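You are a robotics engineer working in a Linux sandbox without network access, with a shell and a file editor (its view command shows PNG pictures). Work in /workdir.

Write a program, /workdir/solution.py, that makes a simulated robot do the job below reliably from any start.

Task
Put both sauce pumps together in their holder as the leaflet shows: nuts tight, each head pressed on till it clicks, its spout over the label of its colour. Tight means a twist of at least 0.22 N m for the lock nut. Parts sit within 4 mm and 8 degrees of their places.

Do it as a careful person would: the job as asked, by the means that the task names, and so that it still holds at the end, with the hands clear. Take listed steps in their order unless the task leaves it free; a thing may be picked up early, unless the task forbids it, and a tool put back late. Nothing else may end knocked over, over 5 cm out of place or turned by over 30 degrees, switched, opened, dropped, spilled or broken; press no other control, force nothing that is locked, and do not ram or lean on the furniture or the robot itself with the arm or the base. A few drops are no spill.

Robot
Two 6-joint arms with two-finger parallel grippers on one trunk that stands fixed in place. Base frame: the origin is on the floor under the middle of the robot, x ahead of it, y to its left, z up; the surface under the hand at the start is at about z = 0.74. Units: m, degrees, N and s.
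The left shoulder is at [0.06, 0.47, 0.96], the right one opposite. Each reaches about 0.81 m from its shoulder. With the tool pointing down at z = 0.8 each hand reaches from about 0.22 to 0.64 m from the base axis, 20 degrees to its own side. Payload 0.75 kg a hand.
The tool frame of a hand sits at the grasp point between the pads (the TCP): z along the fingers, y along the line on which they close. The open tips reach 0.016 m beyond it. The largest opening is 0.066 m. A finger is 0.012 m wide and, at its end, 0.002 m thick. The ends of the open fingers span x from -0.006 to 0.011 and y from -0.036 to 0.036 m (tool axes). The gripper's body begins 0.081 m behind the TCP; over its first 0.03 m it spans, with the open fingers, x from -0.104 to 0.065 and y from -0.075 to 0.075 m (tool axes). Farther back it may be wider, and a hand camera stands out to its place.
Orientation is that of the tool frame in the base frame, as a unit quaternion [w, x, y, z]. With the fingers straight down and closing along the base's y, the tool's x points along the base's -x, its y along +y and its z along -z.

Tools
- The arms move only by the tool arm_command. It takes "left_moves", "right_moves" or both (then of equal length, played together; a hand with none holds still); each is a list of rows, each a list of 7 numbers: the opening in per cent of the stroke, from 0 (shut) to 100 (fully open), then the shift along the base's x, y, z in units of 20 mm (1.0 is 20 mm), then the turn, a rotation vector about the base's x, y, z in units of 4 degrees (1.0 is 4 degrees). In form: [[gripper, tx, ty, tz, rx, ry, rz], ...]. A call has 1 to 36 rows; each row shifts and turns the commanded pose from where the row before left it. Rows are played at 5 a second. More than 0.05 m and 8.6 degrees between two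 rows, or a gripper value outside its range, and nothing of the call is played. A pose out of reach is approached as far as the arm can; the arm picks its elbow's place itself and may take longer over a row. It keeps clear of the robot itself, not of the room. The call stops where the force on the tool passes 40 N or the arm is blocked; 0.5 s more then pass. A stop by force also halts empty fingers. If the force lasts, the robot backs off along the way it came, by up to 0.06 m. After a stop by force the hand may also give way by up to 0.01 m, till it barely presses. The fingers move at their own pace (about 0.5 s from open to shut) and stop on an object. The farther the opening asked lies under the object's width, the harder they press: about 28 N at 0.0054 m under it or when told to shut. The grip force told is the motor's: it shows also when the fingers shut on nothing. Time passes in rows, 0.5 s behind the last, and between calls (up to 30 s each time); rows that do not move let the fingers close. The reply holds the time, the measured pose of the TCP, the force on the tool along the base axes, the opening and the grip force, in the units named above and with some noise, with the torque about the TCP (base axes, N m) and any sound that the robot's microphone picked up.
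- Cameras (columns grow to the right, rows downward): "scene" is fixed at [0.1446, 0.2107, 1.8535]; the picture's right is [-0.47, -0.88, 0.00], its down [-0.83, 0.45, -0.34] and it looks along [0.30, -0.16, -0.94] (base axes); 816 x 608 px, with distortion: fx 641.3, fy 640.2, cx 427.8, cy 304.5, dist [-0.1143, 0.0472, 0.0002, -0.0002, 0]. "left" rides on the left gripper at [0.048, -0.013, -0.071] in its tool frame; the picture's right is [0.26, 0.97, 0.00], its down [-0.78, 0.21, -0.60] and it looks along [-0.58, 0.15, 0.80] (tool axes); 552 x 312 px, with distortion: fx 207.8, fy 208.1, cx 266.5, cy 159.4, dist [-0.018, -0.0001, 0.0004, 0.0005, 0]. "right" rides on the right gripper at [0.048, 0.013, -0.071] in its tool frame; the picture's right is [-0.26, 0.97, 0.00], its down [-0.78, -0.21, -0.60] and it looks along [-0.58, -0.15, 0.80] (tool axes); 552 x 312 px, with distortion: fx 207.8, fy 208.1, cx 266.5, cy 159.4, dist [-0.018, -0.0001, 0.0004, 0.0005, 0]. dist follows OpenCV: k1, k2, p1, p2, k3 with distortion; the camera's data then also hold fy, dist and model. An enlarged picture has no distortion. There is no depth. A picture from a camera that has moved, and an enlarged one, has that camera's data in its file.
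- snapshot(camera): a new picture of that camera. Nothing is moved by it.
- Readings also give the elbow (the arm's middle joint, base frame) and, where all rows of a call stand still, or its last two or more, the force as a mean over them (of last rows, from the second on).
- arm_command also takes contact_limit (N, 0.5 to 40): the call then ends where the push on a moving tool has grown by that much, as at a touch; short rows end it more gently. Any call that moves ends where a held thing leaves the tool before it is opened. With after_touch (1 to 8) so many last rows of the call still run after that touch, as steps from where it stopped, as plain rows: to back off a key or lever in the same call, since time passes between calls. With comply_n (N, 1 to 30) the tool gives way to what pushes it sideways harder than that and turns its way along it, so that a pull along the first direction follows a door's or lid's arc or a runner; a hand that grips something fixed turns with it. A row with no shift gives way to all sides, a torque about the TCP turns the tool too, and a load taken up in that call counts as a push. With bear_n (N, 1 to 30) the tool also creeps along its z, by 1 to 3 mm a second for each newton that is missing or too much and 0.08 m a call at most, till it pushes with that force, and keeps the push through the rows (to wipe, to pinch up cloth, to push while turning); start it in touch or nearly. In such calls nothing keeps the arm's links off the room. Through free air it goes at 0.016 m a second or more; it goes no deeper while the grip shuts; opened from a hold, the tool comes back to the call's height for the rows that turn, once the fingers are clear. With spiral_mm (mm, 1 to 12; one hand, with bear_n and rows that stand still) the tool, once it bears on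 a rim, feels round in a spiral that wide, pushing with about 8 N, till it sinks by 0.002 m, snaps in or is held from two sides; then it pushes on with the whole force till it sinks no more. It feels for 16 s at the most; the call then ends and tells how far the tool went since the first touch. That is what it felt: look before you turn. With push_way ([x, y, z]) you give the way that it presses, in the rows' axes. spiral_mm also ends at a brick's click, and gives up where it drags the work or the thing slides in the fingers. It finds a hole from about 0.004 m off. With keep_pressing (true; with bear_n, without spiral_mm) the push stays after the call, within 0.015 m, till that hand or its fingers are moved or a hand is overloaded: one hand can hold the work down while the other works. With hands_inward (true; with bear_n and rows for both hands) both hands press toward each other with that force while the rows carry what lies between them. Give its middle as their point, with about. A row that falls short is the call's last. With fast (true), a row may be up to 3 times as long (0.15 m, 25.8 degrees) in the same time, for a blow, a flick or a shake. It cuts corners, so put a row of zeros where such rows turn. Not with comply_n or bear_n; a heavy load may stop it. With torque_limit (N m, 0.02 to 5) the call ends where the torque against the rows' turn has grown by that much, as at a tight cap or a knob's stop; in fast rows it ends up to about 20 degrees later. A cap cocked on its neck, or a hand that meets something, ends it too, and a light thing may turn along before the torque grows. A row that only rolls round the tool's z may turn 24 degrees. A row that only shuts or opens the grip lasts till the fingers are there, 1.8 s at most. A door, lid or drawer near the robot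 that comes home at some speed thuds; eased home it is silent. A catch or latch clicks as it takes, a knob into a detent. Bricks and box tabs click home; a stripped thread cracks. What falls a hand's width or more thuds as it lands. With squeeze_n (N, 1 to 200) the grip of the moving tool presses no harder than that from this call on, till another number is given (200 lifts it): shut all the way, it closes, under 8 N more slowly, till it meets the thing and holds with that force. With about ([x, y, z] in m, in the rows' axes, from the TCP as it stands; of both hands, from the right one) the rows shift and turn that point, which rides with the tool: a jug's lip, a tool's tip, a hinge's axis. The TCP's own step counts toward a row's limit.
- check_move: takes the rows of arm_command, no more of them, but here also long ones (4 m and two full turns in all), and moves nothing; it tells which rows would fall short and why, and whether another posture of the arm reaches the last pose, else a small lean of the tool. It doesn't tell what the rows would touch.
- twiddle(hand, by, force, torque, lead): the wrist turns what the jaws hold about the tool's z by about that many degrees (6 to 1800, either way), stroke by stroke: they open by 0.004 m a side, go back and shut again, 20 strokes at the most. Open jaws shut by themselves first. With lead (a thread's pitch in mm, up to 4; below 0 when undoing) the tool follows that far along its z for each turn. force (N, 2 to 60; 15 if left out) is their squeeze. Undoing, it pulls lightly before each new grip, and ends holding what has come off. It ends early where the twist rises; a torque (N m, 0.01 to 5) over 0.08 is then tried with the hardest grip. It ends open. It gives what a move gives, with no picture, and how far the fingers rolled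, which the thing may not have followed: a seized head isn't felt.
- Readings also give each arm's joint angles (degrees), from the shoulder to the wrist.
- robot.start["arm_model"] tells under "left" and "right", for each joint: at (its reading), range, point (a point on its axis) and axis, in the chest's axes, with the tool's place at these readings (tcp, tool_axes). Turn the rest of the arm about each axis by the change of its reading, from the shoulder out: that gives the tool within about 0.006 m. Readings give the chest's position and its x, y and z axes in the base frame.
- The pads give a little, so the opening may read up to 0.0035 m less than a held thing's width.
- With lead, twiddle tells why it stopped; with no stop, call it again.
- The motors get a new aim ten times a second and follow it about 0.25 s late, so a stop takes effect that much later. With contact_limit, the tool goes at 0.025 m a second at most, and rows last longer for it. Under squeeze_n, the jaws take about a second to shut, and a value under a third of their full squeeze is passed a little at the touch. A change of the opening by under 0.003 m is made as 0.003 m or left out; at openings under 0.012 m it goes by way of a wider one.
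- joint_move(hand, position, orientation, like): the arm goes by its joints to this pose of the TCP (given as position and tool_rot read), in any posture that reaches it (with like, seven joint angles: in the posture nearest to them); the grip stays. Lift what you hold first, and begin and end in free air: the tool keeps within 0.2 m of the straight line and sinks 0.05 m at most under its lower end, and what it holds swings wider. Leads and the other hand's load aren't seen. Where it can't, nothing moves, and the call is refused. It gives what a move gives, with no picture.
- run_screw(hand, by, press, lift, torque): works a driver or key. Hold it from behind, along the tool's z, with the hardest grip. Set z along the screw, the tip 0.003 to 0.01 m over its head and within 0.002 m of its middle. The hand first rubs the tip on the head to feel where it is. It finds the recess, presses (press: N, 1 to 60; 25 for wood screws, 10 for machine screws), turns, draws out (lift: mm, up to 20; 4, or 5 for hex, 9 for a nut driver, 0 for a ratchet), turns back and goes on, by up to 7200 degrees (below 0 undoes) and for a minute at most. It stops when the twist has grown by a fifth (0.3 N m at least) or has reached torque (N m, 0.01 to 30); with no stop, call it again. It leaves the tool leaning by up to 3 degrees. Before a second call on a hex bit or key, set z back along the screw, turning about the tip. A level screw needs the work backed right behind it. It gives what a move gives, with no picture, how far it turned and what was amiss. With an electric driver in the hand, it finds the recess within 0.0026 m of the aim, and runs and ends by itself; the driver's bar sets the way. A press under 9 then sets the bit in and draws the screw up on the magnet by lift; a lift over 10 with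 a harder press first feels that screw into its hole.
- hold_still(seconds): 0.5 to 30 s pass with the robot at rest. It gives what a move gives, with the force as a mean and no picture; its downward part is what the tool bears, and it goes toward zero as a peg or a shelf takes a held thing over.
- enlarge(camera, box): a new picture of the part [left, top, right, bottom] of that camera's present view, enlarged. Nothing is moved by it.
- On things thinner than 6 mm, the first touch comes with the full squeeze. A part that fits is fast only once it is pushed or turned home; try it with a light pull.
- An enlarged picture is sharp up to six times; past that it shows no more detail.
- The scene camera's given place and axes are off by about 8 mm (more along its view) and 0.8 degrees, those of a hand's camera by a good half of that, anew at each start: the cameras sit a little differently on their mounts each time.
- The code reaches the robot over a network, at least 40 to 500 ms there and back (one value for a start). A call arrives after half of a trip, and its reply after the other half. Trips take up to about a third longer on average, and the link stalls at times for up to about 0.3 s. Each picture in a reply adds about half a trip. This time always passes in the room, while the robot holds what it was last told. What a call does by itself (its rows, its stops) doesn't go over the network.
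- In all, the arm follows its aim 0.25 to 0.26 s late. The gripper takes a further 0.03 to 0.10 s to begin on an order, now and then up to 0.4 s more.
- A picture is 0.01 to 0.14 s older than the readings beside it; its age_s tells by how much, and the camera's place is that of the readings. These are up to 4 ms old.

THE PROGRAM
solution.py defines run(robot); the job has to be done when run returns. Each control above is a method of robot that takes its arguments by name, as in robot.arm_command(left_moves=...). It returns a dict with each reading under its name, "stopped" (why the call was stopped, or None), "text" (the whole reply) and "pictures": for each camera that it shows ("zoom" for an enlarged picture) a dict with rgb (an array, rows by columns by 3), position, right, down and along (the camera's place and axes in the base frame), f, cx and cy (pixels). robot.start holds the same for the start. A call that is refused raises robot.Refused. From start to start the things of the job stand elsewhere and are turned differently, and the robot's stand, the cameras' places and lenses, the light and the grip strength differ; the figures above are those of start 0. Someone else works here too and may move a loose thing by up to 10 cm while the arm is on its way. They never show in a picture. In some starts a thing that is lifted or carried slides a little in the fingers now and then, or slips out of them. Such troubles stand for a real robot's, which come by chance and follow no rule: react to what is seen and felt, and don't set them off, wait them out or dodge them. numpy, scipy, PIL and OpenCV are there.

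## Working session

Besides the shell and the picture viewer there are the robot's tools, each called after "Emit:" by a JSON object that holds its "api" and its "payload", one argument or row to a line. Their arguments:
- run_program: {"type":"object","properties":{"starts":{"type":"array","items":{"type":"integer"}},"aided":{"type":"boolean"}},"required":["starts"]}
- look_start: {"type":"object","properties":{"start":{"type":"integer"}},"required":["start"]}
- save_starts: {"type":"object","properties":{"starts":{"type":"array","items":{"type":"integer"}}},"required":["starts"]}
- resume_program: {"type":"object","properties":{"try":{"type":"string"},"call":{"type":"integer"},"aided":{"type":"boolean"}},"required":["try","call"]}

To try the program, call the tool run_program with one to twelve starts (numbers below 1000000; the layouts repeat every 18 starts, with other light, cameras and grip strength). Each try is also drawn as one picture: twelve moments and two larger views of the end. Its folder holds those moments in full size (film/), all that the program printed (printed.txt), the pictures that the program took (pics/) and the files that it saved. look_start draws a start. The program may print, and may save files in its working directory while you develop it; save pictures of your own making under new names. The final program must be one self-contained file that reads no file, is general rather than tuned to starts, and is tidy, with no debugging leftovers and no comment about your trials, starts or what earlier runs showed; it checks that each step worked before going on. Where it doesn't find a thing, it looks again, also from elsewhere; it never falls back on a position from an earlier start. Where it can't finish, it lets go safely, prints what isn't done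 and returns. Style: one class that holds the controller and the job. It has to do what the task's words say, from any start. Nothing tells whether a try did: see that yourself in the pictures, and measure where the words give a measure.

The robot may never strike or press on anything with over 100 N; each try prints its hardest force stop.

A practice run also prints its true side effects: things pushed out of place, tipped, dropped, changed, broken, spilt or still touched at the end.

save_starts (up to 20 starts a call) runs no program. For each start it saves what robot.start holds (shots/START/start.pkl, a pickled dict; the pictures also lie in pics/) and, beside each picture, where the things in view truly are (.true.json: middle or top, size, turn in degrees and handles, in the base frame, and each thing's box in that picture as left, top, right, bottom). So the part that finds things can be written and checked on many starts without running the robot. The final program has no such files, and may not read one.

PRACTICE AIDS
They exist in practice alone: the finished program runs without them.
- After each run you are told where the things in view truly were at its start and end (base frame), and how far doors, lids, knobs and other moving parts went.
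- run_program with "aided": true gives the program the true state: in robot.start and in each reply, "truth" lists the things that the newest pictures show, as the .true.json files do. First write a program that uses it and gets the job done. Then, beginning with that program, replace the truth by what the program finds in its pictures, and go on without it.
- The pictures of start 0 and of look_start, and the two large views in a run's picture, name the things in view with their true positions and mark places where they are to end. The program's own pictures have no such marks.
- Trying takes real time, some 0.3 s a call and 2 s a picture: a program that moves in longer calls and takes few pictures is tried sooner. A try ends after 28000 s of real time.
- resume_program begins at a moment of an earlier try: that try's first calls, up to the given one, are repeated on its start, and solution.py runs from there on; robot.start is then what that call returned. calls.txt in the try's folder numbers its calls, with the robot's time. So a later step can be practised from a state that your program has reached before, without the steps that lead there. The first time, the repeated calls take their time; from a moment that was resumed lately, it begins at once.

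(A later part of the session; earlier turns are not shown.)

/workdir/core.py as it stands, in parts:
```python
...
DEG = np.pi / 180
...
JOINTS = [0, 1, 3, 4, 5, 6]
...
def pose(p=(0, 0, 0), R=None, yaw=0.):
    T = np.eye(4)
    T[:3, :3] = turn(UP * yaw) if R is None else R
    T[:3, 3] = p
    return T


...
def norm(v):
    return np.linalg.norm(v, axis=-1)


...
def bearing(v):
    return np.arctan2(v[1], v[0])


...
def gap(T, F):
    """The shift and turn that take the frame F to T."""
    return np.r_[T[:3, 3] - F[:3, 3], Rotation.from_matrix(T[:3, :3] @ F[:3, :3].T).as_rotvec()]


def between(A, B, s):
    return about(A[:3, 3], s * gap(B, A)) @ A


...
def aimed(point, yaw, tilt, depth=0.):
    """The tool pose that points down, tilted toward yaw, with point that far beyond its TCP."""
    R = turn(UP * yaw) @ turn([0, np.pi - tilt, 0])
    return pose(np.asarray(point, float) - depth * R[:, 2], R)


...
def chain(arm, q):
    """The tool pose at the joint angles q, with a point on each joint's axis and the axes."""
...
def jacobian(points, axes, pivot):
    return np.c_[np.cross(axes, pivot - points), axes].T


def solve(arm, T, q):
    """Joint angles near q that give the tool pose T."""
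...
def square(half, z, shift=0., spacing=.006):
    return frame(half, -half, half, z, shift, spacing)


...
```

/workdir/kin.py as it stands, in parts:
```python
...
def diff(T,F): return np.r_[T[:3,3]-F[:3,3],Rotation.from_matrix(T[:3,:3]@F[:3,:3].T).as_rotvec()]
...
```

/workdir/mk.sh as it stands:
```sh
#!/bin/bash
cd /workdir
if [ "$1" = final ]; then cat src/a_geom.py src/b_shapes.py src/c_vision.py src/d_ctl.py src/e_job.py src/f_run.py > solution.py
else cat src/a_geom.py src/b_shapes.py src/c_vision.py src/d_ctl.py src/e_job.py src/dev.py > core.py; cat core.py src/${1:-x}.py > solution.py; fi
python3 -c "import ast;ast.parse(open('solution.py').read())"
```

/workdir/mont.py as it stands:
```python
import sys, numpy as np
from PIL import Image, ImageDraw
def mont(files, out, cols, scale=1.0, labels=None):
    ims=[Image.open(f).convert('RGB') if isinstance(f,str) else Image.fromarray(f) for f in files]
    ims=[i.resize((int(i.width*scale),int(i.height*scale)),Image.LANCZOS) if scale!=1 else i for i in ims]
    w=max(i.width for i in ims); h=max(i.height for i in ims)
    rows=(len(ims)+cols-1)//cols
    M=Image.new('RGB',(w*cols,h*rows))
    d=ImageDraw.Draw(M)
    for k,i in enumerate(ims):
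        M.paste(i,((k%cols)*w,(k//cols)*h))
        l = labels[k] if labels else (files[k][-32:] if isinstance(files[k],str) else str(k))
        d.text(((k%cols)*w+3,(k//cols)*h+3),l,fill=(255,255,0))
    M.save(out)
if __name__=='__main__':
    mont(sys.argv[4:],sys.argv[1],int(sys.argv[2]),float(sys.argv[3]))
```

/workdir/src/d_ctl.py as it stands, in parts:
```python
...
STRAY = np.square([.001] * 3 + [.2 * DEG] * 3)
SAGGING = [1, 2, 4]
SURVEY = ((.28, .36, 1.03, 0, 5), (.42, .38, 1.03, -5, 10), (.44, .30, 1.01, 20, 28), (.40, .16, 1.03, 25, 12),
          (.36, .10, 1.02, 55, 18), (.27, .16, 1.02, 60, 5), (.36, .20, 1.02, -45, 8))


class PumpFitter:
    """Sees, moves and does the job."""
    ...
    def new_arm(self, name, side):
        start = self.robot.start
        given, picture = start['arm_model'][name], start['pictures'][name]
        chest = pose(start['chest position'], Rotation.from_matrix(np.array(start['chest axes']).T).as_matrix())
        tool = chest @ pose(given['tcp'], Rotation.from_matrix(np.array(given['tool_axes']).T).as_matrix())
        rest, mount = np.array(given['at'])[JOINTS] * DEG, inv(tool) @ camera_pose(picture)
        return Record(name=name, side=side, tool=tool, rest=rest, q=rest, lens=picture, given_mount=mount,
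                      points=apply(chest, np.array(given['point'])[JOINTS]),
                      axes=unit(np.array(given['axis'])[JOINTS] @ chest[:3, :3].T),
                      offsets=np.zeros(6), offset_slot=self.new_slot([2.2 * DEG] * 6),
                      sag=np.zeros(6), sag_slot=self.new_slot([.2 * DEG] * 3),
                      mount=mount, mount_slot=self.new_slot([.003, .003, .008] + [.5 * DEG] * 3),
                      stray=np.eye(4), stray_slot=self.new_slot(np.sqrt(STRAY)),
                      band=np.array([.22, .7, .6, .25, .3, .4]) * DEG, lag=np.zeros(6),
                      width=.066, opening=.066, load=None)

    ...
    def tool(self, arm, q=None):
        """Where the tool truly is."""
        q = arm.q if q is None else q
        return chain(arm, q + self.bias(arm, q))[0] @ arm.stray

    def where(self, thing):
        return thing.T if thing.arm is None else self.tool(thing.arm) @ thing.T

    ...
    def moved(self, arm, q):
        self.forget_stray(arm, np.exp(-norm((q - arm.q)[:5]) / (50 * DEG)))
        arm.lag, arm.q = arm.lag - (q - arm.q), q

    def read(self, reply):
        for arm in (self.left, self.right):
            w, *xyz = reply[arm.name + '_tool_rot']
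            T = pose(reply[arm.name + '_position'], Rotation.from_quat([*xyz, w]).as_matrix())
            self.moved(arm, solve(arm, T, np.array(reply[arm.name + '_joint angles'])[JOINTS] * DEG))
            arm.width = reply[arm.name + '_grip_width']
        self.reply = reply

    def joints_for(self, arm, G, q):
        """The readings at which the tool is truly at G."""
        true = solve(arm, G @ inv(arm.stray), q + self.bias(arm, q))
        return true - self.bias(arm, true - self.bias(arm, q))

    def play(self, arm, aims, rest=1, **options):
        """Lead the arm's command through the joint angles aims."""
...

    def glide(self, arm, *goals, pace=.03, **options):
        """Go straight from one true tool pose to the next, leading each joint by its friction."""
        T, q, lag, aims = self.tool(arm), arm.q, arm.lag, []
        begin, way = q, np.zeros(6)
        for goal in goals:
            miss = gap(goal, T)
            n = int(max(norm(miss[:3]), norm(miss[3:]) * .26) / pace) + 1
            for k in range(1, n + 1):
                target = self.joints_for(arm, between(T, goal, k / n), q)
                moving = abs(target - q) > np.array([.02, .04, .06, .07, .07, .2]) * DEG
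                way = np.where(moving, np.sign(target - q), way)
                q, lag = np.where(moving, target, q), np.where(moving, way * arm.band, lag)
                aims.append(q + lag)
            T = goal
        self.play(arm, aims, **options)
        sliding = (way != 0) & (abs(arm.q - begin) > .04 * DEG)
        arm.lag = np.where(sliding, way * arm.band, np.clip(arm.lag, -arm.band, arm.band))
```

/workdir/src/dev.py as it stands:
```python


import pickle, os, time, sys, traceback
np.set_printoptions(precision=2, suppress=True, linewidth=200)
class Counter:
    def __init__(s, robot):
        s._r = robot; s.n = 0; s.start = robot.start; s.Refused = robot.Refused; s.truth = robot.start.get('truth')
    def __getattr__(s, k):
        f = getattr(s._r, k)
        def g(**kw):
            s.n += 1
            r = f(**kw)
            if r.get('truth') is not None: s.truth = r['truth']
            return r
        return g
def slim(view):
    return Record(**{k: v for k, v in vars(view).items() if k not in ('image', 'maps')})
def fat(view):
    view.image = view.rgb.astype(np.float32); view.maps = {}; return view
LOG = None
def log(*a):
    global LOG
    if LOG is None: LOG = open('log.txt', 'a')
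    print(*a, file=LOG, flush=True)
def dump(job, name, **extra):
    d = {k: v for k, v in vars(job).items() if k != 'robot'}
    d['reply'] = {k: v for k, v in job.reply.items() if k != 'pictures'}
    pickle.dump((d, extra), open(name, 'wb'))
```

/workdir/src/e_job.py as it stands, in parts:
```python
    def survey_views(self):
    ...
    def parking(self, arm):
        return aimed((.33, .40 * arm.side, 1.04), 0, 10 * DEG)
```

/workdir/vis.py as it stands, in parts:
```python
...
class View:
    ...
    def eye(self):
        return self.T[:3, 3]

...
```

```bash
cd /workdir; head -36 runs/011_start0/log.txt; python3 - <<'EOF'
from core import *
from mont import mont
d,e=pickle.load(open('runs/011_start0/survey.pkl','rb'))
for k in('left','right'):
    a=d[k]; print(k,gap(a.mount,a.given_mount)*[1e3,1e3,1e3,57,57,57],np.sqrt(np.diag(d['doubt'])[a.mount_slot])*[1e3,1e3,1e3,57,57,57])
ims=[]
for v in e['views']:
    im=v.rgb.copy(); im[v.blind>0,0]=160; ims.append(im[::-1,::-1].copy())
mont(ims,'v/a.png',4,.75)
EOF
```

```text
0 0 miss [-3.31 -0.28  4.11] want [ 13.37  23.91  -5.34   1.29 -39.28 -15.56] lag [-0.22 -0.7   0.6   0.25 -0.3  -0.4 ] got [ 13.01  25.03  -6.18   2.   -38.84 -16.25]
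0 1 miss [1.49 1.92 0.81] want [ 0.37 -1.12  0.83 -0.72 -0.44  0.7 ] lag [ 0.22  0.7  -0.6   0.25 -0.3  -0.4 ] got [ 0.26 -1.37  1.23 -0.77 -0.37  0.71]
0 2 miss [-0.81 -0.88 -1.39] want [ 0.11  0.25 -0.4   0.05 -0.06 -0.02] lag [ 0.22 -0.7   0.6  -0.25 -0.3   0.4 ] got [ 0.28  0.29 -0.69 -0.4   0.04  0.61]
0 3 miss [1.19 2.72 1.11] want [-0.17 -0.04  0.29  0.45 -0.11 -0.63] lag [ 0.22  0.7  -0.6   0.15 -0.3  -0.21] got [-0.36 -0.29  0.75  0.3  -0.11 -0.66]
0 4 miss [ 0.49 -2.08 -1.09] want [ 0.19  0.25 -0.46  0.15 -0.    0.03] lag [-0.22 -0.7   0.6   0.25 -0.3  -0.4 ] got [ 0.58  0.21 -0.59 -0.33  0.02  0.53]
0 5 miss [0.49 0.92 2.31] want [-0.39  0.03  0.13  0.48 -0.02 -0.5 ] lag [ 0.22  0.7  -0.6   0.25 -0.3  -0.4 ] got [-0.47  0.08  0.52  0.48 -0.38 -0.37]
1 0 miss [-2.13 -0.74 -0.68] want [-0.59 -0.29  0.79 -0.   -0.57 -0.13] lag [-0.22  0.62  0.6   0.25  0.08 -0.4 ] got [-0.67 -0.07  0.47  0.14 -0.77 -0.07]
1 1 miss [ 1.27 -0.34 -0.28] want [ 0.08 -0.22  0.31 -0.14  0.2  -0.06] lag [-0.22 -0.7   0.6   0.11 -0.3  -0.33] got [ 0.33 -0.34  0.34 -0.61  0.47  0.15]
1 2 miss [-0.63  0.76  1.32] want [-0.24  0.12 -0.03  0.47 -0.27 -0.21] lag [ 0.22 -0.7   0.6  -0.25  0.3  -0.4 ] got [-0.53  0.26  0.05  1.09 -0.46 -0.63]
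1 3 miss [-0.53 -0.54 -2.58] want [ 0.29 -0.15 -0.08 -0.62  0.19  0.43] lag [-0.22  0.7   0.55  0.25 -0.3  -0.4 ] got [ 0.28 -0.23 -0.49 -0.46  0.64  0.57]
1 4 miss [-0.63 -0.14  1.82] want [ 0.01  0.09  0.41 -0.16 -0.45 -0.15] lag [ 0.22 -0.7  -0.6  -0.25  0.3   0.4 ] got [ 0.03  0.28  0.6  -0.3  -0.96  0.33]
1 5 miss [ 0.27 -0.44 -0.58] want [-0.01 -0.19 -0.19  0.14  0.51 -0.48] lag [ 0.19  0.7   0.6  -0.25 -0.3   0.07] got [ 0.04 -0.26 -0.21  0.17  0.57 -0.44]
2 0 miss [ 0.46 -0.49  0.94] want [ 1.28  5.88 -4.25 -0.03 -1.6  -0.05] lag [ 0.15 -0.7  -0.6   0.25  0.3  -0.4 ] got [ 1.27  6.02 -4.32  0.34 -1.44 -0.66]
2 1 miss [1.06 0.41 1.34] want [ 0.01 -0.13  0.06 -0.37 -0.15  0.61] lag [ 0.22  0.7  -0.6  -0.09 -0.3   0.26] got [ 0.14 -0.14  0.29 -0.81 -0.18  1.32]
2 2 miss [-1.84 -1.49 -3.06] want [-0.13  0.01 -0.23  0.45  0.03 -0.71] lag [ 0.08 -0.7   0.6  -0.25 -0.3   0.4 ] got [-0.27 -0.04 -0.59  1.23 -0.12 -1.78]
2 3 miss [ 2.56 -0.09  2.44] want [ 0.14  0.05  0.36 -0.78  0.14  1.08] lag [-0.22 -0.66 -0.6   0.25 -0.18 -0.4 ] got [ 0.58  0.03  0.77 -1.9   0.17  2.31]
2 4 miss [-0.14  1.51  0.04] want [-0.44  0.02 -0.4   1.12 -0.03 -1.23] lag [ 0.22  0.7   0.6  -0.25  0.3   0.4 ] got [-0.8   0.   -0.44  1.91  0.25 -2.33]
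2 5 miss [-1.14 -1.99 -2.56] want [ 0.36  0.02  0.04 -0.79 -0.28  1.09] lag [-0.22  0.7  -0.6   0.25  0.05 -0.4 ] got [ 0.49  0.05 -0.43 -0.73 -0.13  1.66]
3 0 miss [-0.38  0.65 -3.18] want [-0.3  -8.73  9.29 -0.06 -0.27 -0.56] lag [ 0.22  0.65 -0.17 -0.25 -0.3   0.4 ] got [-0.36 -9.27  9.54 -0.23 -0.72 -1.22]
3 1 miss [ 0.72 -1.75  0.42] want [ 0.06  0.54 -0.25  0.17  0.45  0.65] lag [-0.22 -0.7   0.6  -0.02 -0.3  -0.4 ] got [ 0.31  0.79 -0.62  0.15  1.    1.77]
3 2 miss [-0.58  0.55 -0.08] want [-0.26 -0.25  0.37  0.01 -0.56 -1.11] lag [ 0.22  0.7  -0.6   0.25  0.3   0.4 ] got [-0.42 -0.3   0.49  0.26 -0.84 -1.9 ]
3 3 miss [-0.08 -0.25  0.32] want [ 0.17  0.05 -0.12 -0.25  0.29  0.78] lag [-0.22 -0.7   0.6  -0.01 -0.3  -0.4 ] got [ 0.36  0.14 -0.19 -0.87  0.34  1.57]
3 4 miss [2.12 1.35 0.22] want [-0.19 -0.09  0.07  0.62 -0.06 -0.79] lag [ 0.22  0.7  -0.6  -0.25  0.3   0.4 ] got [-0.52 -0.4   0.38  1.77  0.25 -2.27]
3 5 miss [-2.18 -1.95 -0.08] want [ 0.33  0.31 -0.31 -1.15 -0.3   1.48] lag [-0.22 -0.7   0.6   0.25  0.05 -0.4 ] got [ 0.6   0.69 -0.69 -1.86 -0.59  2.53]
0 0 miss [1.32 1.92 4.41] want [ 17.94  28.39 -43.44   0.71  10.33  -1.05] lag [ 0.22  0.7  -0.6  -0.25 -0.3   0.4 ] got [ 17.76  28.36 -42.74   1.35  10.19  -1.94]
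0 1 miss [-1.68  0.62  0.01] want [ 0.18  0.03 -0.7  -0.64  0.13  0.89] lag [ 0.22  0.7  -0.6   0.25  0.3  -0.4 ] got [ 0.13  0.28 -1.19 -1.09  0.56  1.79]
0 2 miss [ 0.42 -1.18  2.61] want [ 0.05 -0.25  0.48  0.45 -0.43 -0.9 ] lag [ 0.22  0.42 -0.6  -0.25  0.3   0.4 ] got [ 0.04  0.    0.56  0.93 -0.71 -1.74]
0 3 miss [-0.58 -0.58  1.01] want [ 0.01 -0.25 -0.08 -0.48  0.28  0.84] lag [ 0.22 -0.7   0.6   0.25 -0.3  -0.4 ] got [ 0.21 -0.   -0.31 -1.37  0.34  1.8 ]
0 4 miss [ 1.92 -0.68  2.31] want [-0.21 -0.25  0.23  0.9  -0.06 -0.95] lag [ 0.01 -0.7  -0.6  -0.25  0.3   0.4 ] got [-0.06 -0.08  0.22  1.02  0.25 -1.15]
0 5 miss [-0.28  1.12  2.51] want [-0.15 -0.17  0.01 -0.12 -0.31  0.2 ] lag [-0.22 -0.7   0.6   0.25  0.05 -0.4 ] got [-0.26 -0.05  0.17 -0.06 -0.28 -0.23]
1 0 miss [-2.08  1.64 -3.24] want [-1.85  2.27 -6.83 -0.06  4.25  0.42] lag [-0.22 -0.7   0.43 -0.25 -0.3  -0.17] got [-2.1   2.09 -7.06 -0.02  4.39  0.56]
1 1 miss [ 3.52 -2.66  3.16] want [ 0.26  0.17  0.23 -0.04 -0.13 -0.14] lag [-0.22  0.7  -0.6  -0.23  0.3   0.4 ] got [ 0.64  0.14  0.88  0.04 -0.72  0.02]
1 2 miss [-1.88  1.04 -2.14] want [-0.39  0.03 -0.65 -0.08  0.59 -0.16] lag [ 0.22  0.7   0.6  -0.25 -0.3   0.38] got [-0.53  0.14 -1.27 -0.3   1.15  0.24]
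1 3 miss [ 2.32 -3.16  1.06] want [ 0.14 -0.11  0.62  0.22 -0.56 -0.4 ] lag [-0.22  0.56 -0.6  -0.25  0.3   0.13] got [ 0.48  0.1   0.44  0.3  -0.53 -0.56]
1 4 miss [-2.88  3.24  3.06] want [-0.34 -0.22  0.18 -0.09 -0.03  0.16] lag [ 0.22 -0.7   0.6   0.25 -0.3  -0.4 ] got [-0.76 -0.06  0.41 -0.02 -0.17 -0.59]
1 5 miss [ 2.42 -2.76  0.16] want [ 0.42 -0.16 -0.23 -0.07  0.14  0.75] lag [-0.22 -0.7   0.6  -0.25 -0.13  0.19] got [ 0.78 -0.1  -0.28 -0.15  0.1   0.96]
left [ 5.87  0.76 -4.9   0.01  0.2   0.19] [0.5  0.34 0.42 0.21 0.27 0.15]
right [-4.54 -3.59  9.87  0.13  0.35  0.19] [0.42 0.29 0.37 0.2  0.25 0.15]
```

View /workdir/v/a.png

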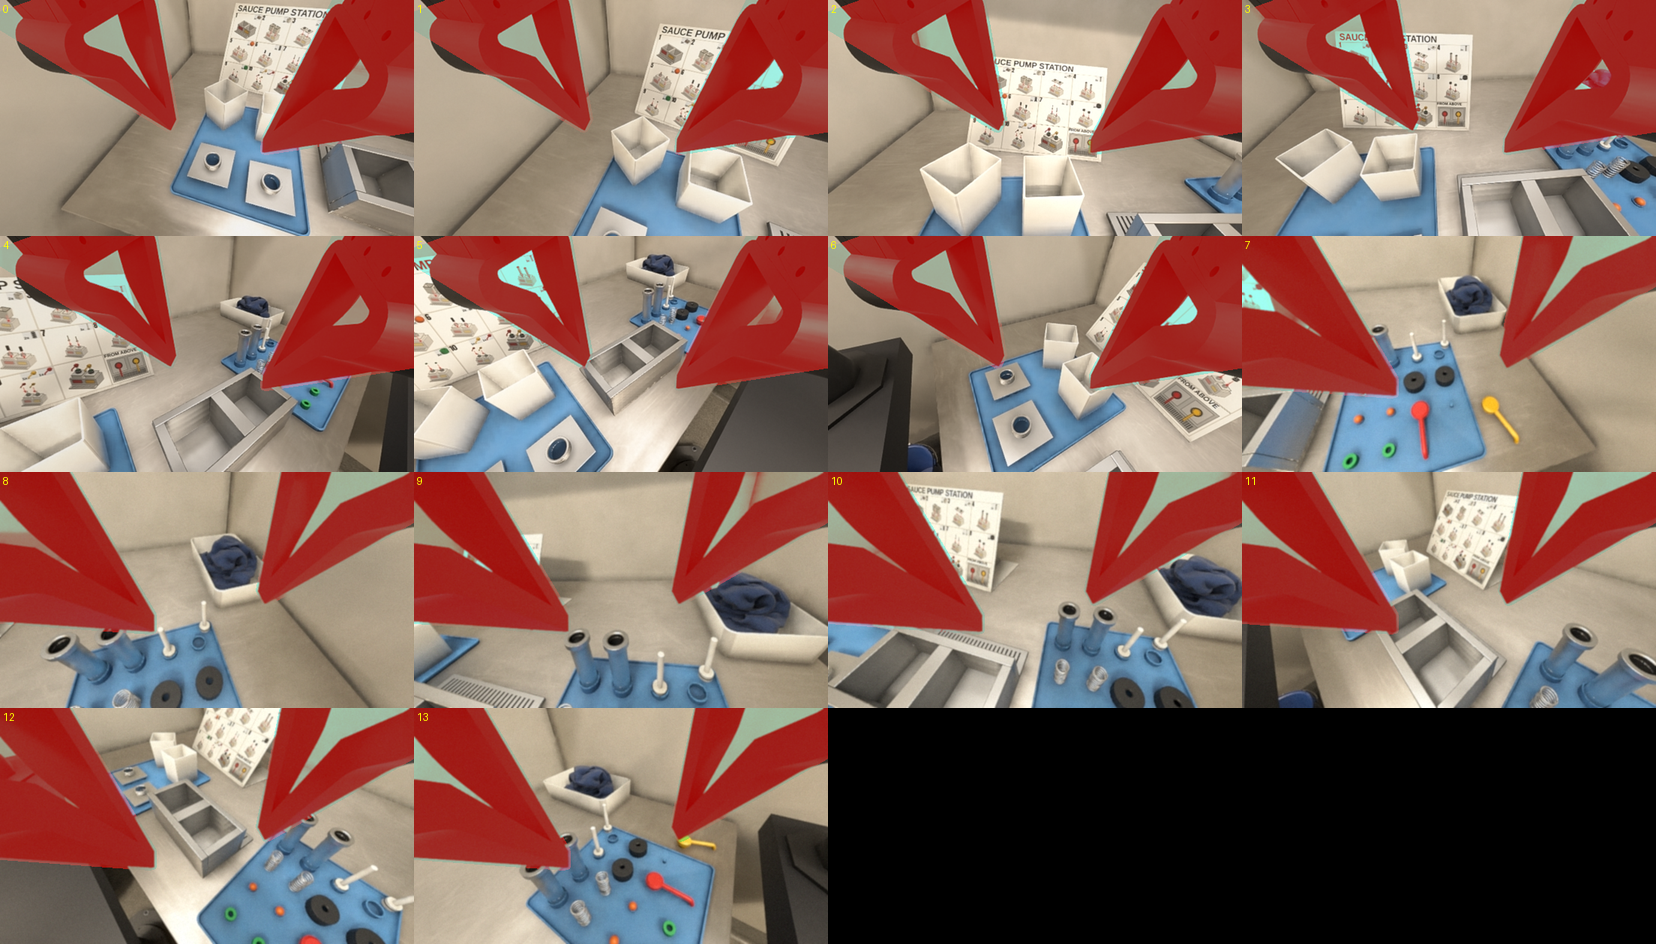

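```bash
cd /workdir; cat > src/x.py <<'EOF'
def run(robot):
    job = PumpFitter(Counter(robot)); arm = job.right; out = []
    job.glide(job.left, job.parking(job.left))
    for p, tilt in (((.45, -.25, .96), 30), ((.50, -.02, 1.0), 35)):
        P = np.array(p); G = aimed(P, bearing(P - arm.points[1]), tilt * DEG)
        job.glide(arm, G); job.read(robot.hold_still(seconds=30)); job.read(robot.hold_still(seconds=20))
        q0 = arm.q; arm.lag = np.zeros(6); t0 = job.reply['t']; aim = q0
        for s in ([1, 1, -1, 1, 1, 1], [-1, -1, 1, -1, -1, -1], [.1, .2, .2, .1, .1, .1]):
            aim = aim + np.array(s) * 2.5 * DEG
            job.play(arm, [aim], rest=0); log('step', s)
            for k, dt in enumerate((0, .5, .5, .5, 1, 2, 4, 8, 16)):
                if dt: job.read(robot.hold_still(seconds=dt))
                log('%.1f' % (job.reply['t'] - t0), (aim - arm.q) / DEG, job.reply['right_force'])
            t0 = job.reply['t']
EOF
./mk.sh
```

```text
(no output)
```

Emit:
{"api": "run_program", "payload": {
  "starts": [0,21]
}}

```text
start 0: the program ran to its end; ended at 352 s after 61 calls; force stops 0; side effects: none; picture: runs/012_start0/film.png
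truly, at the start (base frame, m): sauce pump holder middle [0.422, 0.013, 0.787], turned 85.0 degrees; square sauce jar middle [0.562, 0.402, 0.8], turned 143.0 degrees; jar cover middle [0.388, 0.397, 0.76], turned -92.0 degrees; pump barrel middle [0.535, -0.191, 0.808], turned -90.0 degrees; pump plunger middle [0.535, -0.326, 0.795], turned -90.0 degrees; return spring middle [0.46, -0.191, 0.775], turned -90.0 degrees; valve ball middle [0.39, -0.191, 0.753], turned -90.0 degrees; portion collar middle [0.315, -0.191, 0.752], turned -90.0 degrees; square sauce jar middle [0.533, 0.255, 0.8], turned -92.0 degrees; jar cover middle [0.368, 0.261, 0.76], turned 179.0 degrees; pump barrel middle [0.535, -0.256, 0.808], turned -90.0 degrees; pump plunger middle [0.572, -0.416, 0.795], turned -75.0 degrees; return spring middle [0.46, -0.256, 0.775], turned -90.0 degrees; valve ball middle [0.39, -0.256, 0.753], turned -90.0 degrees; portion collar middle [0.315, -0.256, 0.752], turned -90.0 degrees; lock nut middle [0.45, -0.313, 0.757], turned -90.0 degrees
truly, at the end (base frame, m): sauce pump holder middle [0.422, 0.013, 0.787], turned 85.0 degrees; square sauce jar middle [0.562, 0.402, 0.8], turned 143.0 degrees; jar cover middle [0.388, 0.397, 0.76], turned -92.0 degrees; pump barrel middle [0.535, -0.191, 0.808], turned -90.0 degrees; pump plunger middle [0.535, -0.326, 0.795], turned -90.0 degrees; return spring middle [0.46, -0.191, 0.775], turned -90.0 degrees; valve ball middle [0.39, -0.191, 0.753], turned -90.0 degrees; portion collar middle [0.315, -0.191, 0.752], turned -90.0 degrees; square sauce jar middle [0.533, 0.255, 0.8], turned -92.0 degrees; jar cover middle [0.368, 0.261, 0.76], turned 179.0 degrees; pump barrel middle [0.535, -0.256,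 0.808], turned -90.0 degrees; pump plunger middle [0.572, -0.416, 0.795], turned -75.0 degrees; return spring middle [0.46, -0.256, 0.775], turned -90.0 degrees; valve ball middle [0.39, -0.256, 0.753], turned -90.0 degrees; portion collar middle [0.315, -0.256, 0.752], turned -90.0 degrees; lock nut middle [0.45, -0.313, 0.757], turned -90.0 degrees

start 21: the program ran to its end; ended at 338 s after 61 calls; force stops 0; side effects: none; picture: runs/012_start21/film.png
truly, at the start (base frame, m): sauce pump holder middle [0.444, 0.054, 0.787], turned 24.0 degrees; square sauce jar middle [0.578, 0.434, 0.8], turned -176.0 degrees; jar cover middle [0.36, 0.476, 0.76], turned 109.0 degrees; pump barrel middle [0.585, -0.141, 0.808], turned -90.0 degrees; pump plunger middle [0.596, -0.426, 0.79], turned -125.0 degrees; return spring middle [0.51, -0.141, 0.775], turned -90.0 degrees; valve ball middle [0.44, -0.141, 0.753], turned -90.0 degrees; portion collar middle [0.365, -0.141, 0.752], turned -90.0 degrees; square sauce jar middle [0.547, 0.324, 0.8], turned -88.0 degrees; jar cover middle [0.377, 0.324, 0.76], turned 94.0 degrees; pump barrel middle [0.585, -0.206, 0.808], turned -90.0 degrees; pump plunger middle [0.585, -0.341, 0.795], turned -90.0 degrees; return spring middle [0.51, -0.206, 0.775], turned -90.0 degrees; valve ball middle [0.44, -0.206, 0.753], turned -90.0 degrees; portion collar middle [0.365, -0.206, 0.752], turned -90.0 degrees; lock nut middle [0.5, -0.263, 0.757], turned -90.0 degrees
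truly, at the end (base frame, m): sauce pump holder middle [0.444, 0.054, 0.787], turned 24.0 degrees; square sauce jar middle [0.578, 0.434, 0.8], turned -176.0 degrees; jar cover middle [0.36, 0.476, 0.76], turned 109.0 degrees; pump barrel middle [0.585, -0.141, 0.808], turned -90.0 degrees; pump plunger middle [0.596, -0.426, 0.79], turned -125.0 degrees; return spring middle [0.51, -0.141, 0.775], turned -90.0 degrees; valve ball middle [0.44, -0.141, 0.753], turned -90.0 degrees; portion collar middle [0.365, -0.141, 0.752], turned -90.0 degrees; square sauce jar middle [0.547, 0.324, 0.8], turned -88.0 degrees; jar cover middle [0.377, 0.324, 0.76], turned 94.0 degrees; pump barrel middle [0.585, -0.206, 0.808], turned -90.0 degrees; pump plunger middle [0.585, -0.341, 0.795], turned -90.0 degrees; return spring middle [0.51, -0.206, 0.775], turned -90.0 degrees; valve ball middle [0.44, -0.206, 0.753], turned -90.0 degrees; portion collar middle [0.365, -0.206, 0.752], turned -90.0 degrees; lock nut middle [0.5, -0.263, 0.757], turned -90.0 degrees
```

```bash
cd /workdir; paste runs/012_start0/log.txt runs/012_start21/log.txt | sed 's/\[-\?[0-9.]*, [^]]*\]//g' | column -t -s$'\t'
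```

```text
bash: column: command not found
```

```bash
cd /workdir; paste runs/012_start0/log.txt runs/012_start21/log.txt | sed 's/\[-\?[0-9.]*, [^]]*\]//g'
```

```text
step 	step 
1.0 [ 0.18  0.52 -0.53  0.23  0.09  0.13] 	0.7 [ 0.21  0.75 -1.16  0.26  0.58  0.53] 
2.3 [ 0.18  0.48 -0.47  0.05  0.1   0.24] 	1.8 [ 0.19  0.71 -1.1   0.32  0.56  0.35] 
3.6 [ 0.18  0.39 -0.33  0.06  0.05  0.24] 	2.9 [ 0.18  0.71 -1.05  0.33  0.52  0.34] 
4.9 [ 0.16  0.37 -0.28  0.08  0.02  0.21] 	4.0 [ 0.18  0.68 -0.99  0.33  0.49  0.34] 
6.8 [ 0.16  0.35 -0.24  0.08 -0.    0.2 ] 	5.6 [ 0.18  0.58 -0.89  0.33  0.48  0.33] 
9.6 [ 0.15  0.32 -0.17  0.09 -0.03  0.18] 	8.1 [ 0.21  0.59 -0.9   0.17  0.62  0.47] 
14.5 [ 0.12  0.28 -0.1   0.12 -0.06  0.13] 	12.9 [ 0.19  0.55 -0.81  0.2   0.57  0.43] 
23.3 [ 0.08  0.23 -0.06  0.14 -0.06  0.08] 	21.4 [ 0.15  0.54 -0.77  0.23  0.54  0.37] 
40.1 [ 0.04  0.18 -0.05  0.17 -0.01  0.02] 	38.0 [ 0.15  0.43 -0.66  0.18  0.43  0.39] 
step 	step 
1.0 [ 0.17 -0.95  0.64 -0.33 -0.39  0.21] 	0.8 [ 0.22 -1.17  0.77 -0.61 -0.29  0.56] 
2.3 [ 0.16 -0.93  0.57 -0.33 -0.34  0.21] 	1.9 [ 0.19 -1.1   0.68 -0.26 -0.32  0.41] 
3.8 [ 0.16 -0.9   0.52 -0.33 -0.33  0.21] 	2.9 [ 0.19 -1.07  0.62 -0.26 -0.29  0.41] 
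5.1 [ 0.17 -0.87  0.49 -0.33 -0.32  0.22] 	4.0 [ 0.19 -1.04  0.6  -0.26 -0.31  0.42] 
6.9 [ 0.15 -0.82  0.45 -0.31 -0.33  0.18] 	5.6 [ 0.2  -1.02  0.57 -0.27 -0.3   0.43] 
9.7 [ 0.14 -0.74  0.33 -0.27 -0.18  0.14] 	8.2 [ 0.17 -0.96  0.49 -0.22 -0.14  0.41] 
14.5 [ 0.15 -0.67  0.31 -0.28 -0.22  0.16] 	12.8 [ 0.18 -0.89  0.45 -0.27 -0.17  0.56] 
23.4 [ 0.19 -0.55  0.23 -0.26 -0.17  0.19] 	21.3 [ 0.21 -0.72  0.3  -0.25 -0.09  0.58] 
40.2 [ 0.18 -0.35  0.13 -0.18 -0.02  0.16] 	37.9 [ 0.2  -0.56  0.29 -0.15 -0.02  0.5 ] 
step 	step 
1.0 [ 0.41  0.12  0.61 -0.13  0.07  0.37] 	0.9 [ 0.25 -0.05  0.38  0.09  0.08  0.41] 
2.3 [ 0.42  0.14  0.52 -0.18  0.13  0.53] 	2.0 [ 0.17 -0.05  0.29  0.15  0.17  0.3 ] 
3.6 [ 0.41  0.17  0.42 -0.18  0.2   0.52] 	3.1 [ 0.19 -0.08  0.34  0.09  0.03  0.36] 
4.9 [0.36 0.13 0.45 0.01 0.07 0.35] 	4.2 [ 0.19 -0.07  0.32  0.09  0.06  0.35] 
6.7 [0.36 0.15 0.37 0.   0.14 0.35] 	5.7 [ 0.17 -0.05  0.27  0.1   0.08  0.33] 
9.5 [ 0.36  0.14  0.33 -0.04  0.08  0.38] 	8.3 [ 0.15 -0.09  0.3   0.22 -0.05  0.35] 
14.3 [0.25 0.11 0.25 0.2  0.03 0.08] 	12.9 [ 0.13 -0.07  0.21  0.23  0.02  0.31] 
23.2 [ 0.23  0.1   0.23  0.17 -0.03  0.09] 	21.5 [ 0.12 -0.11  0.28  0.19 -0.12  0.33] 
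39.9 [ 0.12  0.07  0.25  0.36 -0.17 -0.04] 	38.1 [ 0.08 -0.16  0.33  0.2  -0.25  0.25] 
step 	step 
1.1 [-0.24  0.89 -1.1   0.44  0.42  0.17] 	1.0 [-0.29 -0.07  0.38  0.56 -0.26  0.08] 
2.4 [-0.07  0.92 -1.11  0.25  0.45  0.29] 	2.1 [-0.26 -0.2   0.67  0.49 -0.51  0.12] 
3.7 [-0.07  0.89 -1.03  0.25  0.4   0.28] 	3.2 [-0.26 -0.22  0.72  0.48 -0.54  0.13] 
5.0 [-0.06  0.85 -0.95  0.24  0.36  0.3 ] 	4.3 [-0.26 -0.25  0.8   0.49 -0.59  0.12] 
6.9 [-0.06  0.82 -0.88  0.24  0.33  0.3 ] 	5.8 [-0.28 -0.2   0.68  0.59 -0.4  -0.04] 
9.7 [-0.07  0.77 -0.85  0.25  0.34  0.28] 	8.4 [-0.22 -0.3   0.88  0.38 -0.56  0.09] 
14.5 [-0.08  0.71 -0.74  0.31  0.29  0.1 ] 	13.0 [-0.21 -0.36  0.98  0.37 -0.61  0.1 ] 
23.3 [-0.04  0.62 -0.74  0.16  0.42  0.2 ] 	21.6 [-0.19 -0.41  1.01  0.35 -0.58  0.13] 
40.2 [-0.01  0.47 -0.61  0.21  0.29  0.2 ] 	38.2 [-0.12 -0.57  1.15  0.33 -0.59  0.16] 
step 	step 
1.1 [ 0.39 -1.08 -0.18  0.04  0.13  0.09] 	0.8 [ 0.1  -2.09  1.9  -0.13 -1.03 -0.11] 
2.4 [ 0.34 -1.   -0.37  0.24  0.33  0.  ] 	1.8 [ 0.1  -1.95  1.64 -0.11 -0.82 -0.01] 
3.7 [ 0.33 -0.94 -0.44  0.25  0.34 -0.01] 	2.9 [ 0.09 -1.93  1.64 -0.1  -0.84 -0.02] 
5.0 [ 0.36 -0.89 -0.49  0.1   0.38  0.08] 	4.0 [ 0.09 -1.89  1.61 -0.1  -0.85 -0.02] 
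6.9 [ 0.37 -0.87 -0.47  0.09  0.34  0.09] 	5.6 [ 0.1  -1.84  1.57 -0.13 -0.83  0.05] 
9.7 [ 0.35 -0.82 -0.45  0.1   0.28  0.07] 	8.2 [ 0.09 -1.82  1.62 -0.12 -0.9   0.04] 
14.5 [ 0.3  -0.66 -0.6   0.19  0.36 -0.01] 	12.7 [ 0.1  -1.65  1.45 -0.24 -0.77  0.2 ] 
23.3 [ 0.34 -0.46 -0.66  0.04  0.39  0.23] 	21.3 [ 0.03 -1.53  1.53 -0.01 -0.92  0.04] 
40.2 [ 0.25 -0.17 -0.79  0.11  0.48  0.01] 	37.9 [-0.01 -1.18  1.21  0.03 -0.56  0.04] 
step 	step 
0.9 [ 0.25  0.33 -0.41  0.18  0.57  0.29] 	0.8 [ 0.06 -0.66  0.69  0.1  -0.24  0.19] 
2.3 [ 0.25  0.37 -0.55 -0.    0.61  0.36] 	1.9 [ 0.   -0.64  0.66  0.14 -0.22  0.12] 
3.6 [ 0.24  0.38 -0.62  0.    0.66  0.35] 	2.9 [-0.02 -0.71  0.83  0.23 -0.47  0.07] 
4.9 [ 0.23  0.27 -0.4   0.05  0.4   0.43] 	4.0 [-0.   -0.75  0.87  0.22 -0.48  0.09] 
6.7 [ 0.21  0.31 -0.43  0.06  0.39  0.41] 	5.6 [-0.01 -0.73  0.84  0.22 -0.47  0.08] 
9.5 [ 0.21  0.27 -0.36  0.01  0.26  0.43] 	8.2 [-0.01 -0.69  0.79  0.22 -0.46  0.08] 
14.3 [ 0.23  0.29 -0.54 -0.01  0.41  0.45] 	12.7 [-0.04 -0.56  0.54  0.29 -0.22  0.03] 
23.2 [ 0.22  0.24 -0.5  -0.03  0.29  0.4 ] 	21.3 [-0.07 -0.59  0.64  0.39 -0.44 -0.05] 
39.9 [ 0.22  0.19 -0.51 -0.09  0.25  0.42] 	37.9 [-0.08 -0.43  0.4   0.32 -0.22 -0.02] 
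```

```bash
cd /workdir; cat > t1.py <<'EOF'
from core import *
out,st=pickle.load(open('runs/010_start0/fr.pkl','rb'))
st=pickle.load(open('shots/0/start.pkl','rb'))
job=PumpFitter(Record(start=st))
def fused(arm,r):
    w,*xyz=r[arm.name+'_tool_rot']; T=pose(r[arm.name+'_position'],Rotation.from_quat([*xyz,w]).as_matrix())
    q=np.array(r[arm.name+'_joint angles'])[JOINTS]*DEG
    F,P,A=chain(arm,q); J=jacobian(P,A,F[:3,3]); W=np.diag([1/.00005]*3+[1/(.033*DEG)]*3)
    M=np.r_[W@J,np.eye(6)/(.029*DEG)]; b=np.r_[W@gap(T,F),np.zeros(6)]
    x=np.linalg.lstsq(M,b,rcond=None)[0]
    return q+x,M@x-b
R=[];prev=None
for o in out[:70]:
    arm=job.right; q,res=fused(arm,o['r']); qc=solve(arm,pose(*o['cmd']),q); R.append((q/DEG,qc/DEG,res))
print('res rms',np.sqrt((np.array([r[2] for r in R])**2).mean(0)))
for sl in (slice(1,24),slice(24,47)):
  Q=np.array([r[0] for r in R[sl]]);C=np.array([r[1] for r in R[sl]])
  for j in (0,1,2,3,4,5):
    d=np.diff(C[:,j]); e=(C-Q)[1:,j]; e=e-np.median(e); k=np.argsort(d)
    print(j,' '.join('%.1f:%.2f'%(a,b) for a,b in zip(d[k],e[k])))
EOF
python3 t1.py
```

```text
res rms [0.71 0.43 0.65 1.13 1.21 0.84 1.08 2.12 0.87 0.83 1.26 0.63]
0 -6.0:-0.15 -5.4:-0.14 -1.9:-0.02 -1.8:-0.03 -1.2:-0.09 -1.0:-0.19 -1.0:-0.44 -0.8:-0.27 -0.8:-0.27 0.1:0.15 0.1:0.14 0.5:0.22 0.7:0.25 0.8:0.09 1.1:0.10 1.3:-0.06 1.5:0.08 2.2:-0.07 2.2:0.10 2.3:0.07 3.6:0.03 4.2:0.02
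1 -3.9:-0.66 -3.3:-0.70 -3.0:-0.42 -2.9:-0.66 -2.5:-0.42 -1.9:-0.57 -1.6:-0.55 -1.4:-0.73 -1.2:-0.49 -0.9:-0.23 -0.5:0.23 -0.1:-0.64 0.9:0.58 1.0:0.25 1.3:0.76 1.5:0.42 1.6:0.74 2.0:0.61 2.2:0.40 3.9:0.58 4.0:0.60 5.6:0.68
2 -3.6:-0.33 -3.0:-0.46 -2.6:-0.49 -2.4:-0.52 -2.2:-0.12 -2.1:-0.31 -1.9:-0.26 -1.7:-0.26 -1.6:-0.48 -0.4:-0.14 -0.3:-0.37 -0.2:0.12 -0.0:0.53 0.2:0.19 1.1:0.14 1.1:0.65 1.8:0.39 2.5:0.51 2.8:0.55 3.1:0.54 4.9:0.84 4.9:0.85
3 -7.2:-0.23 -5.2:-0.28 -4.9:-0.02 -4.1:-0.27 -3.1:-0.39 -2.6:0.12 -1.9:-0.23 -1.8:0.04 -1.2:-0.06 -1.2:-0.23 -1.1:0.03 -1.1:0.01 -0.6:-0.15 0.5:0.03 0.6:0.29 1.9:0.24 3.5:0.09 3.6:-0.01 5.5:0.07 5.6:0.31 6.4:-0.08 7.2:0.21
4 -5.6:-0.39 -4.5:-0.05 -3.2:-0.17 -2.7:-0.10 -2.4:-0.00 -2.1:-0.21 -1.6:-0.17 -0.0:-0.22 -0.0:-0.18 0.3:0.26 0.6:0.01 0.8:-0.29 0.8:-0.10 1.1:0.22 1.4:0.00 1.4:0.26 1.9:0.27 2.2:0.45 2.5:0.20 2.8:0.49 3.2:0.11 4.5:0.36
5 -9.0:-0.63 -7.0:-0.01 -6.7:-0.39 -4.1:-0.56 -3.2:-0.16 -1.9:0.19 -0.8:-0.19 0.0:0.33 0.4:-0.21 0.4:0.12 0.7:-0.12 0.9:0.18 1.5:0.32 1.6:0.41 1.8:0.16 1.9:-0.08 2.0:0.23 3.3:-0.14 3.3:0.01 3.6:-0.20 3.7:0.15 9.0:0.28
0 -2.2:-0.17 -2.0:-0.03 -1.8:0.03 -1.5:0.03 -1.1:-0.15 -1.0:-0.13 -0.7:0.13 -0.7:-0.34 -0.4:-0.03 -0.3:-0.20 0.2:-0.03 0.2:0.28 0.2:-0.02 0.4:0.06 0.5:0.09 0.6:0.16 0.7:0.02 0.8:0.21 0.9:0.12 1.2:-0.17 1.7:0.04 3.9:-0.34
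1 -8.9:-0.74 -6.8:-0.82 -3.6:-0.74 -2.7:-0.56 -1.8:-0.53 -1.7:-0.80 -1.7:-0.72 -1.4:-0.73 -1.0:-0.70 0.1:0.94 0.3:0.78 0.5:0.00 0.6:-0.13 0.6:0.90 0.8:-0.00 0.9:1.04 0.9:1.14 2.2:1.04 4.0:0.95 4.1:0.80 4.1:0.88 10.5:1.13
2 -14.0:-1.05 -8.2:-0.57 -7.1:-0.44 -6.4:-0.82 -5.2:-0.36 -3.9:-0.75 -1.8:-0.54 -0.6:0.06 -0.2:0.11 -0.1:-0.44 -0.1:-0.06 0.0:-0.06 1.3:0.28 1.3:0.71 1.7:0.21 1.7:0.21 4.0:0.60 4.5:0.50 4.9:-0.26 8.2:0.58 8.2:0.76 12.1:0.36
3 -7.3:0.06 -6.6:0.21 -5.0:-0.59 -3.6:-0.37 -2.0:-0.24 -1.9:-0.07 -1.9:-0.16 -0.7:0.00 -0.6:-0.16 -0.2:-0.06 -0.2:-0.04 0.5:0.11 0.6:0.08 1.4:-0.31 1.6:0.16 2.7:0.46 3.1:-0.24 3.1:0.13 3.5:-0.00 4.2:0.02 4.5:0.03 5.1:0.07
4 -8.8:0.37 -8.3:-0.57 -6.4:-0.36 -5.8:-0.18 -4.6:-0.28 -3.5:-0.07 -3.3:-0.47 -1.1:0.00 -0.5:-0.40 -0.4:-0.48 -0.3:-0.17 -0.1:0.13 0.0:-0.13 0.8:0.37 1.4:0.55 2.1:0.56 3.7:-0.00 4.0:0.27 5.4:0.72 6.6:0.35 8.7:0.05 9.4:0.45
5 -11.7:-0.27 -9.2:-0.20 -6.9:0.30 -5.9:-0.07 -4.1:-0.12 -2.9:-0.14 -2.8:-0.21 -1.7:0.45 -1.5:-0.04 -1.3:-0.13 -1.1:0.31 -0.2:0.11 -0.1:-0.10 0.8:0.62 2.3:0.09 2.6:0.41 4.1:0.36 4.9:0.58 6.0:0.04 7.0:-0.09 8.2:0.53 12.7:-0.07
```

```bash
cd /workdir
python3 - <<'EOF'
s=open('src/d_ctl.py').read()
i=s.index("    def read(self, reply):"); j=s.index("    def joints_for")
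s=s[:i]+'''    def read(self, reply):
        """Take in a reply. Position, orientation and joint angles are each rounded, so use all three."""
        weights = np.r_[[1 / .00005] * 3, [1 / (.035 * DEG)] * 9]
        for arm in (self.left, self.right):
            w, *xyz = reply[arm.name + '_tool_rot']
            T = pose(reply[arm.name + '_position'], Rotation.from_quat([*xyz, w]).as_matrix())
            q = np.array(reply[arm.name + '_joint angles'])[JOINTS] * DEG
            F, points, axes = chain(arm, q)
            J = np.r_[jacobian(points, axes, F[:3, 3]), np.eye(6)] * weights[:, None]
            self.moved(arm, q + np.linalg.lstsq(J, np.r_[gap(T, F), np.zeros(6)] * weights, rcond=None)[0])
            arm.width = reply[arm.name + '_grip_width']
        self.reply = reply

'''+s[j:]
i=s.index("    def glide(")
s=s[:i]+'''    def glide(self, arm, *goals, pace=.04, free=True, **options):
        """Go straight from one true tool pose to the next.

        A joint moves only when its command leads it by its friction band, so the command is given
        that lead on the way and loses it at the end. free tells that nothing will be touched."""
        T, q, lag, aims = self.tool(arm), arm.q, arm.lag, []
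        for goal in goals:
            miss, begin = gap(goal, T), q
            n = max(4, int(1.5 * max(norm(miss[:3]), norm(miss[3:]) * .3) / pace) + 1)
            path = [q]
            for s in np.arange(1, n + 1) / n:
                path.append(self.joints_for(arm, between(T, goal, s * s * (3 - 2 * s)), path[-1]))
            path = np.array(path)
            path = np.where(abs(path - q).max(0) > FINEST_STEP, path, q)
            ways = np.sign(np.diff(path, axis=0))
            aims += [q + lag + (ways[0] * arm.band - lag) * s for s in (.6, 1)]
            aims += list(path[1:] + ways * arm.band)
            T, q, way, lag = goal, path[-1], ways[-1], ways[-1] * arm.band
        start = arm.q
        self.play(arm, aims + [q + lag, q + lag, q + lag / 2, q], rest=0, **options)
        if free and not self.reply['stopped']:
            self.learn_friction(arm, way, q - begin, arm.q - start)

    def learn_friction(self, arm, way, wanted, gone):
        """A joint that has just slid was led by exactly its band: correct both lead and band by that."""
        arm.friction += np.diag(np.square([.004, .012]) * norm(gone) ** 2 + (.015 * DEG) ** 2)
        for i in np.flatnonzero(way):
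            stuck = way[i] * gone[i] < .03 * DEG and abs(wanted[i]) < DEG
            h, C = np.array([way[i], -1]), arm.friction[i]
            gain = C @ h / (h @ C @ h + (.04 * DEG) ** 2 + min(.02 * abs(wanted[i]), .12 * DEG) ** 2)
            change = gain * -(way[i] * arm.lag[i] + .04 * DEG * stuck)
            arm.lag[i] += change[0]
            arm.band[i] = np.clip(arm.band[i] + change[1], .05 * DEG, 2 * DEG)
            C -= np.outer(gain, h @ C)
'''
s=s.replace("""band=np.array([.22, .7, .6, .25, .3, .4]) * DEG, lag=np.zeros(6),""","""band=BAND.copy(), lag=np.zeros(6),
                      friction=np.array([np.diag([(1 * DEG) ** 2, (.3 * b) ** 2]) for b in BAND]),""")
s=s.replace("SAGGING = [1, 2, 4]\n","""SAGGING = [1, 2, 4]
BAND = np.array([.22, .75, .65, .22, .3, .3]) * DEG
FINEST_STEP = np.array([.015, .03, .05, .08, .06, .15]) * DEG
""")
open('src/d_ctl.py','w').write(s)
EOF
cat > src/x.py <<'EOF'
def run(robot):
    job = PumpFitter(Counter(robot))
    views = job.survey_views()
    dump(job, 'survey.pkl', views=[slim(v) for v in views])
    rng = np.random.default_rng(0); arm = job.right; out = []
    for p, tilt in (((.45, -.25, .96), 30), ((.50, -.02, 1.0), 35)):
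        for i in range(3):
            P = np.array(p) + rng.normal(0, .015, 3)
            G = aimed(P, bearing(P - arm.points[1]), tilt * DEG)
            for k in range(5):
                q0, lag0 = arm.q, arm.lag.copy(); t = job.joints_for(arm, G, arm.q)
                job.glide(arm, G)
                log(i, k, 'miss', gap(G, job.tool(arm))[:3] * 1000, 'want', (t - q0) / DEG, 'err', (arm.q - t) / DEG, 'band', arm.band / DEG)
EOF
./mk.sh
```

```text
(no output)
```

Emit:
{"api": "run_program", "payload": {
  "starts": [21]
}}

```text
start 21: the program ran to its end; ended at 143 s after 66 calls; force stops 0; side effects: none; picture: runs/013_start21/film.png
truly, at the start (base frame, m): sauce pump holder middle [0.444, 0.054, 0.787], turned 24.0 degrees; square sauce jar middle [0.578, 0.434, 0.8], turned -176.0 degrees; jar cover middle [0.36, 0.476, 0.76], turned 109.0 degrees; pump barrel middle [0.585, -0.141, 0.808], turned -90.0 degrees; pump plunger middle [0.596, -0.426, 0.79], turned -125.0 degrees; return spring middle [0.51, -0.141, 0.775], turned -90.0 degrees; valve ball middle [0.44, -0.141, 0.753], turned -90.0 degrees; portion collar middle [0.365, -0.141, 0.752], turned -90.0 degrees; square sauce jar middle [0.547, 0.324, 0.8], turned -88.0 degrees; jar cover middle [0.377, 0.324, 0.76], turned 94.0 degrees; pump barrel middle [0.585, -0.206, 0.808], turned -90.0 degrees; pump plunger middle [0.585, -0.341, 0.795], turned -90.0 degrees; return spring middle [0.51, -0.206, 0.775], turned -90.0 degrees; valve ball middle [0.44, -0.206, 0.753], turned -90.0 degrees; portion collar middle [0.365, -0.206, 0.752], turned -90.0 degrees; lock nut middle [0.5, -0.263, 0.757], turned -90.0 degrees
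truly, at the end (base frame, m): sauce pump holder middle [0.444, 0.054, 0.787], turned 24.0 degrees; square sauce jar middle [0.578, 0.434, 0.8], turned -176.0 degrees; jar cover middle [0.36, 0.476, 0.76], turned 109.0 degrees; pump barrel middle [0.585, -0.141, 0.808], turned -90.0 degrees; pump plunger middle [0.596, -0.426, 0.79], turned -125.0 degrees; return spring middle [0.51, -0.141, 0.775], turned -90.0 degrees; valve ball middle [0.44, -0.141, 0.753], turned -90.0 degrees; portion collar middle [0.365, -0.141, 0.752], turned -90.0 degrees; square sauce jar middle [0.547, 0.324, 0.8], turned -88.0 degrees; jar cover middle [0.377, 0.324, 0.76], turned 94.0 degrees; pump barrel middle [0.585, -0.206, 0.808], turned -90.0 degrees; pump plunger middle [0.585, -0.341, 0.795], turned -90.0 degrees; return spring middle [0.51, -0.206, 0.775], turned -90.0 degrees; valve ball middle [0.44, -0.206, 0.753], turned -90.0 degrees; portion collar middle [0.365, -0.206, 0.752], turned -90.0 degrees; lock nut middle [0.5, -0.263, 0.757], turned -90.0 degrees
```

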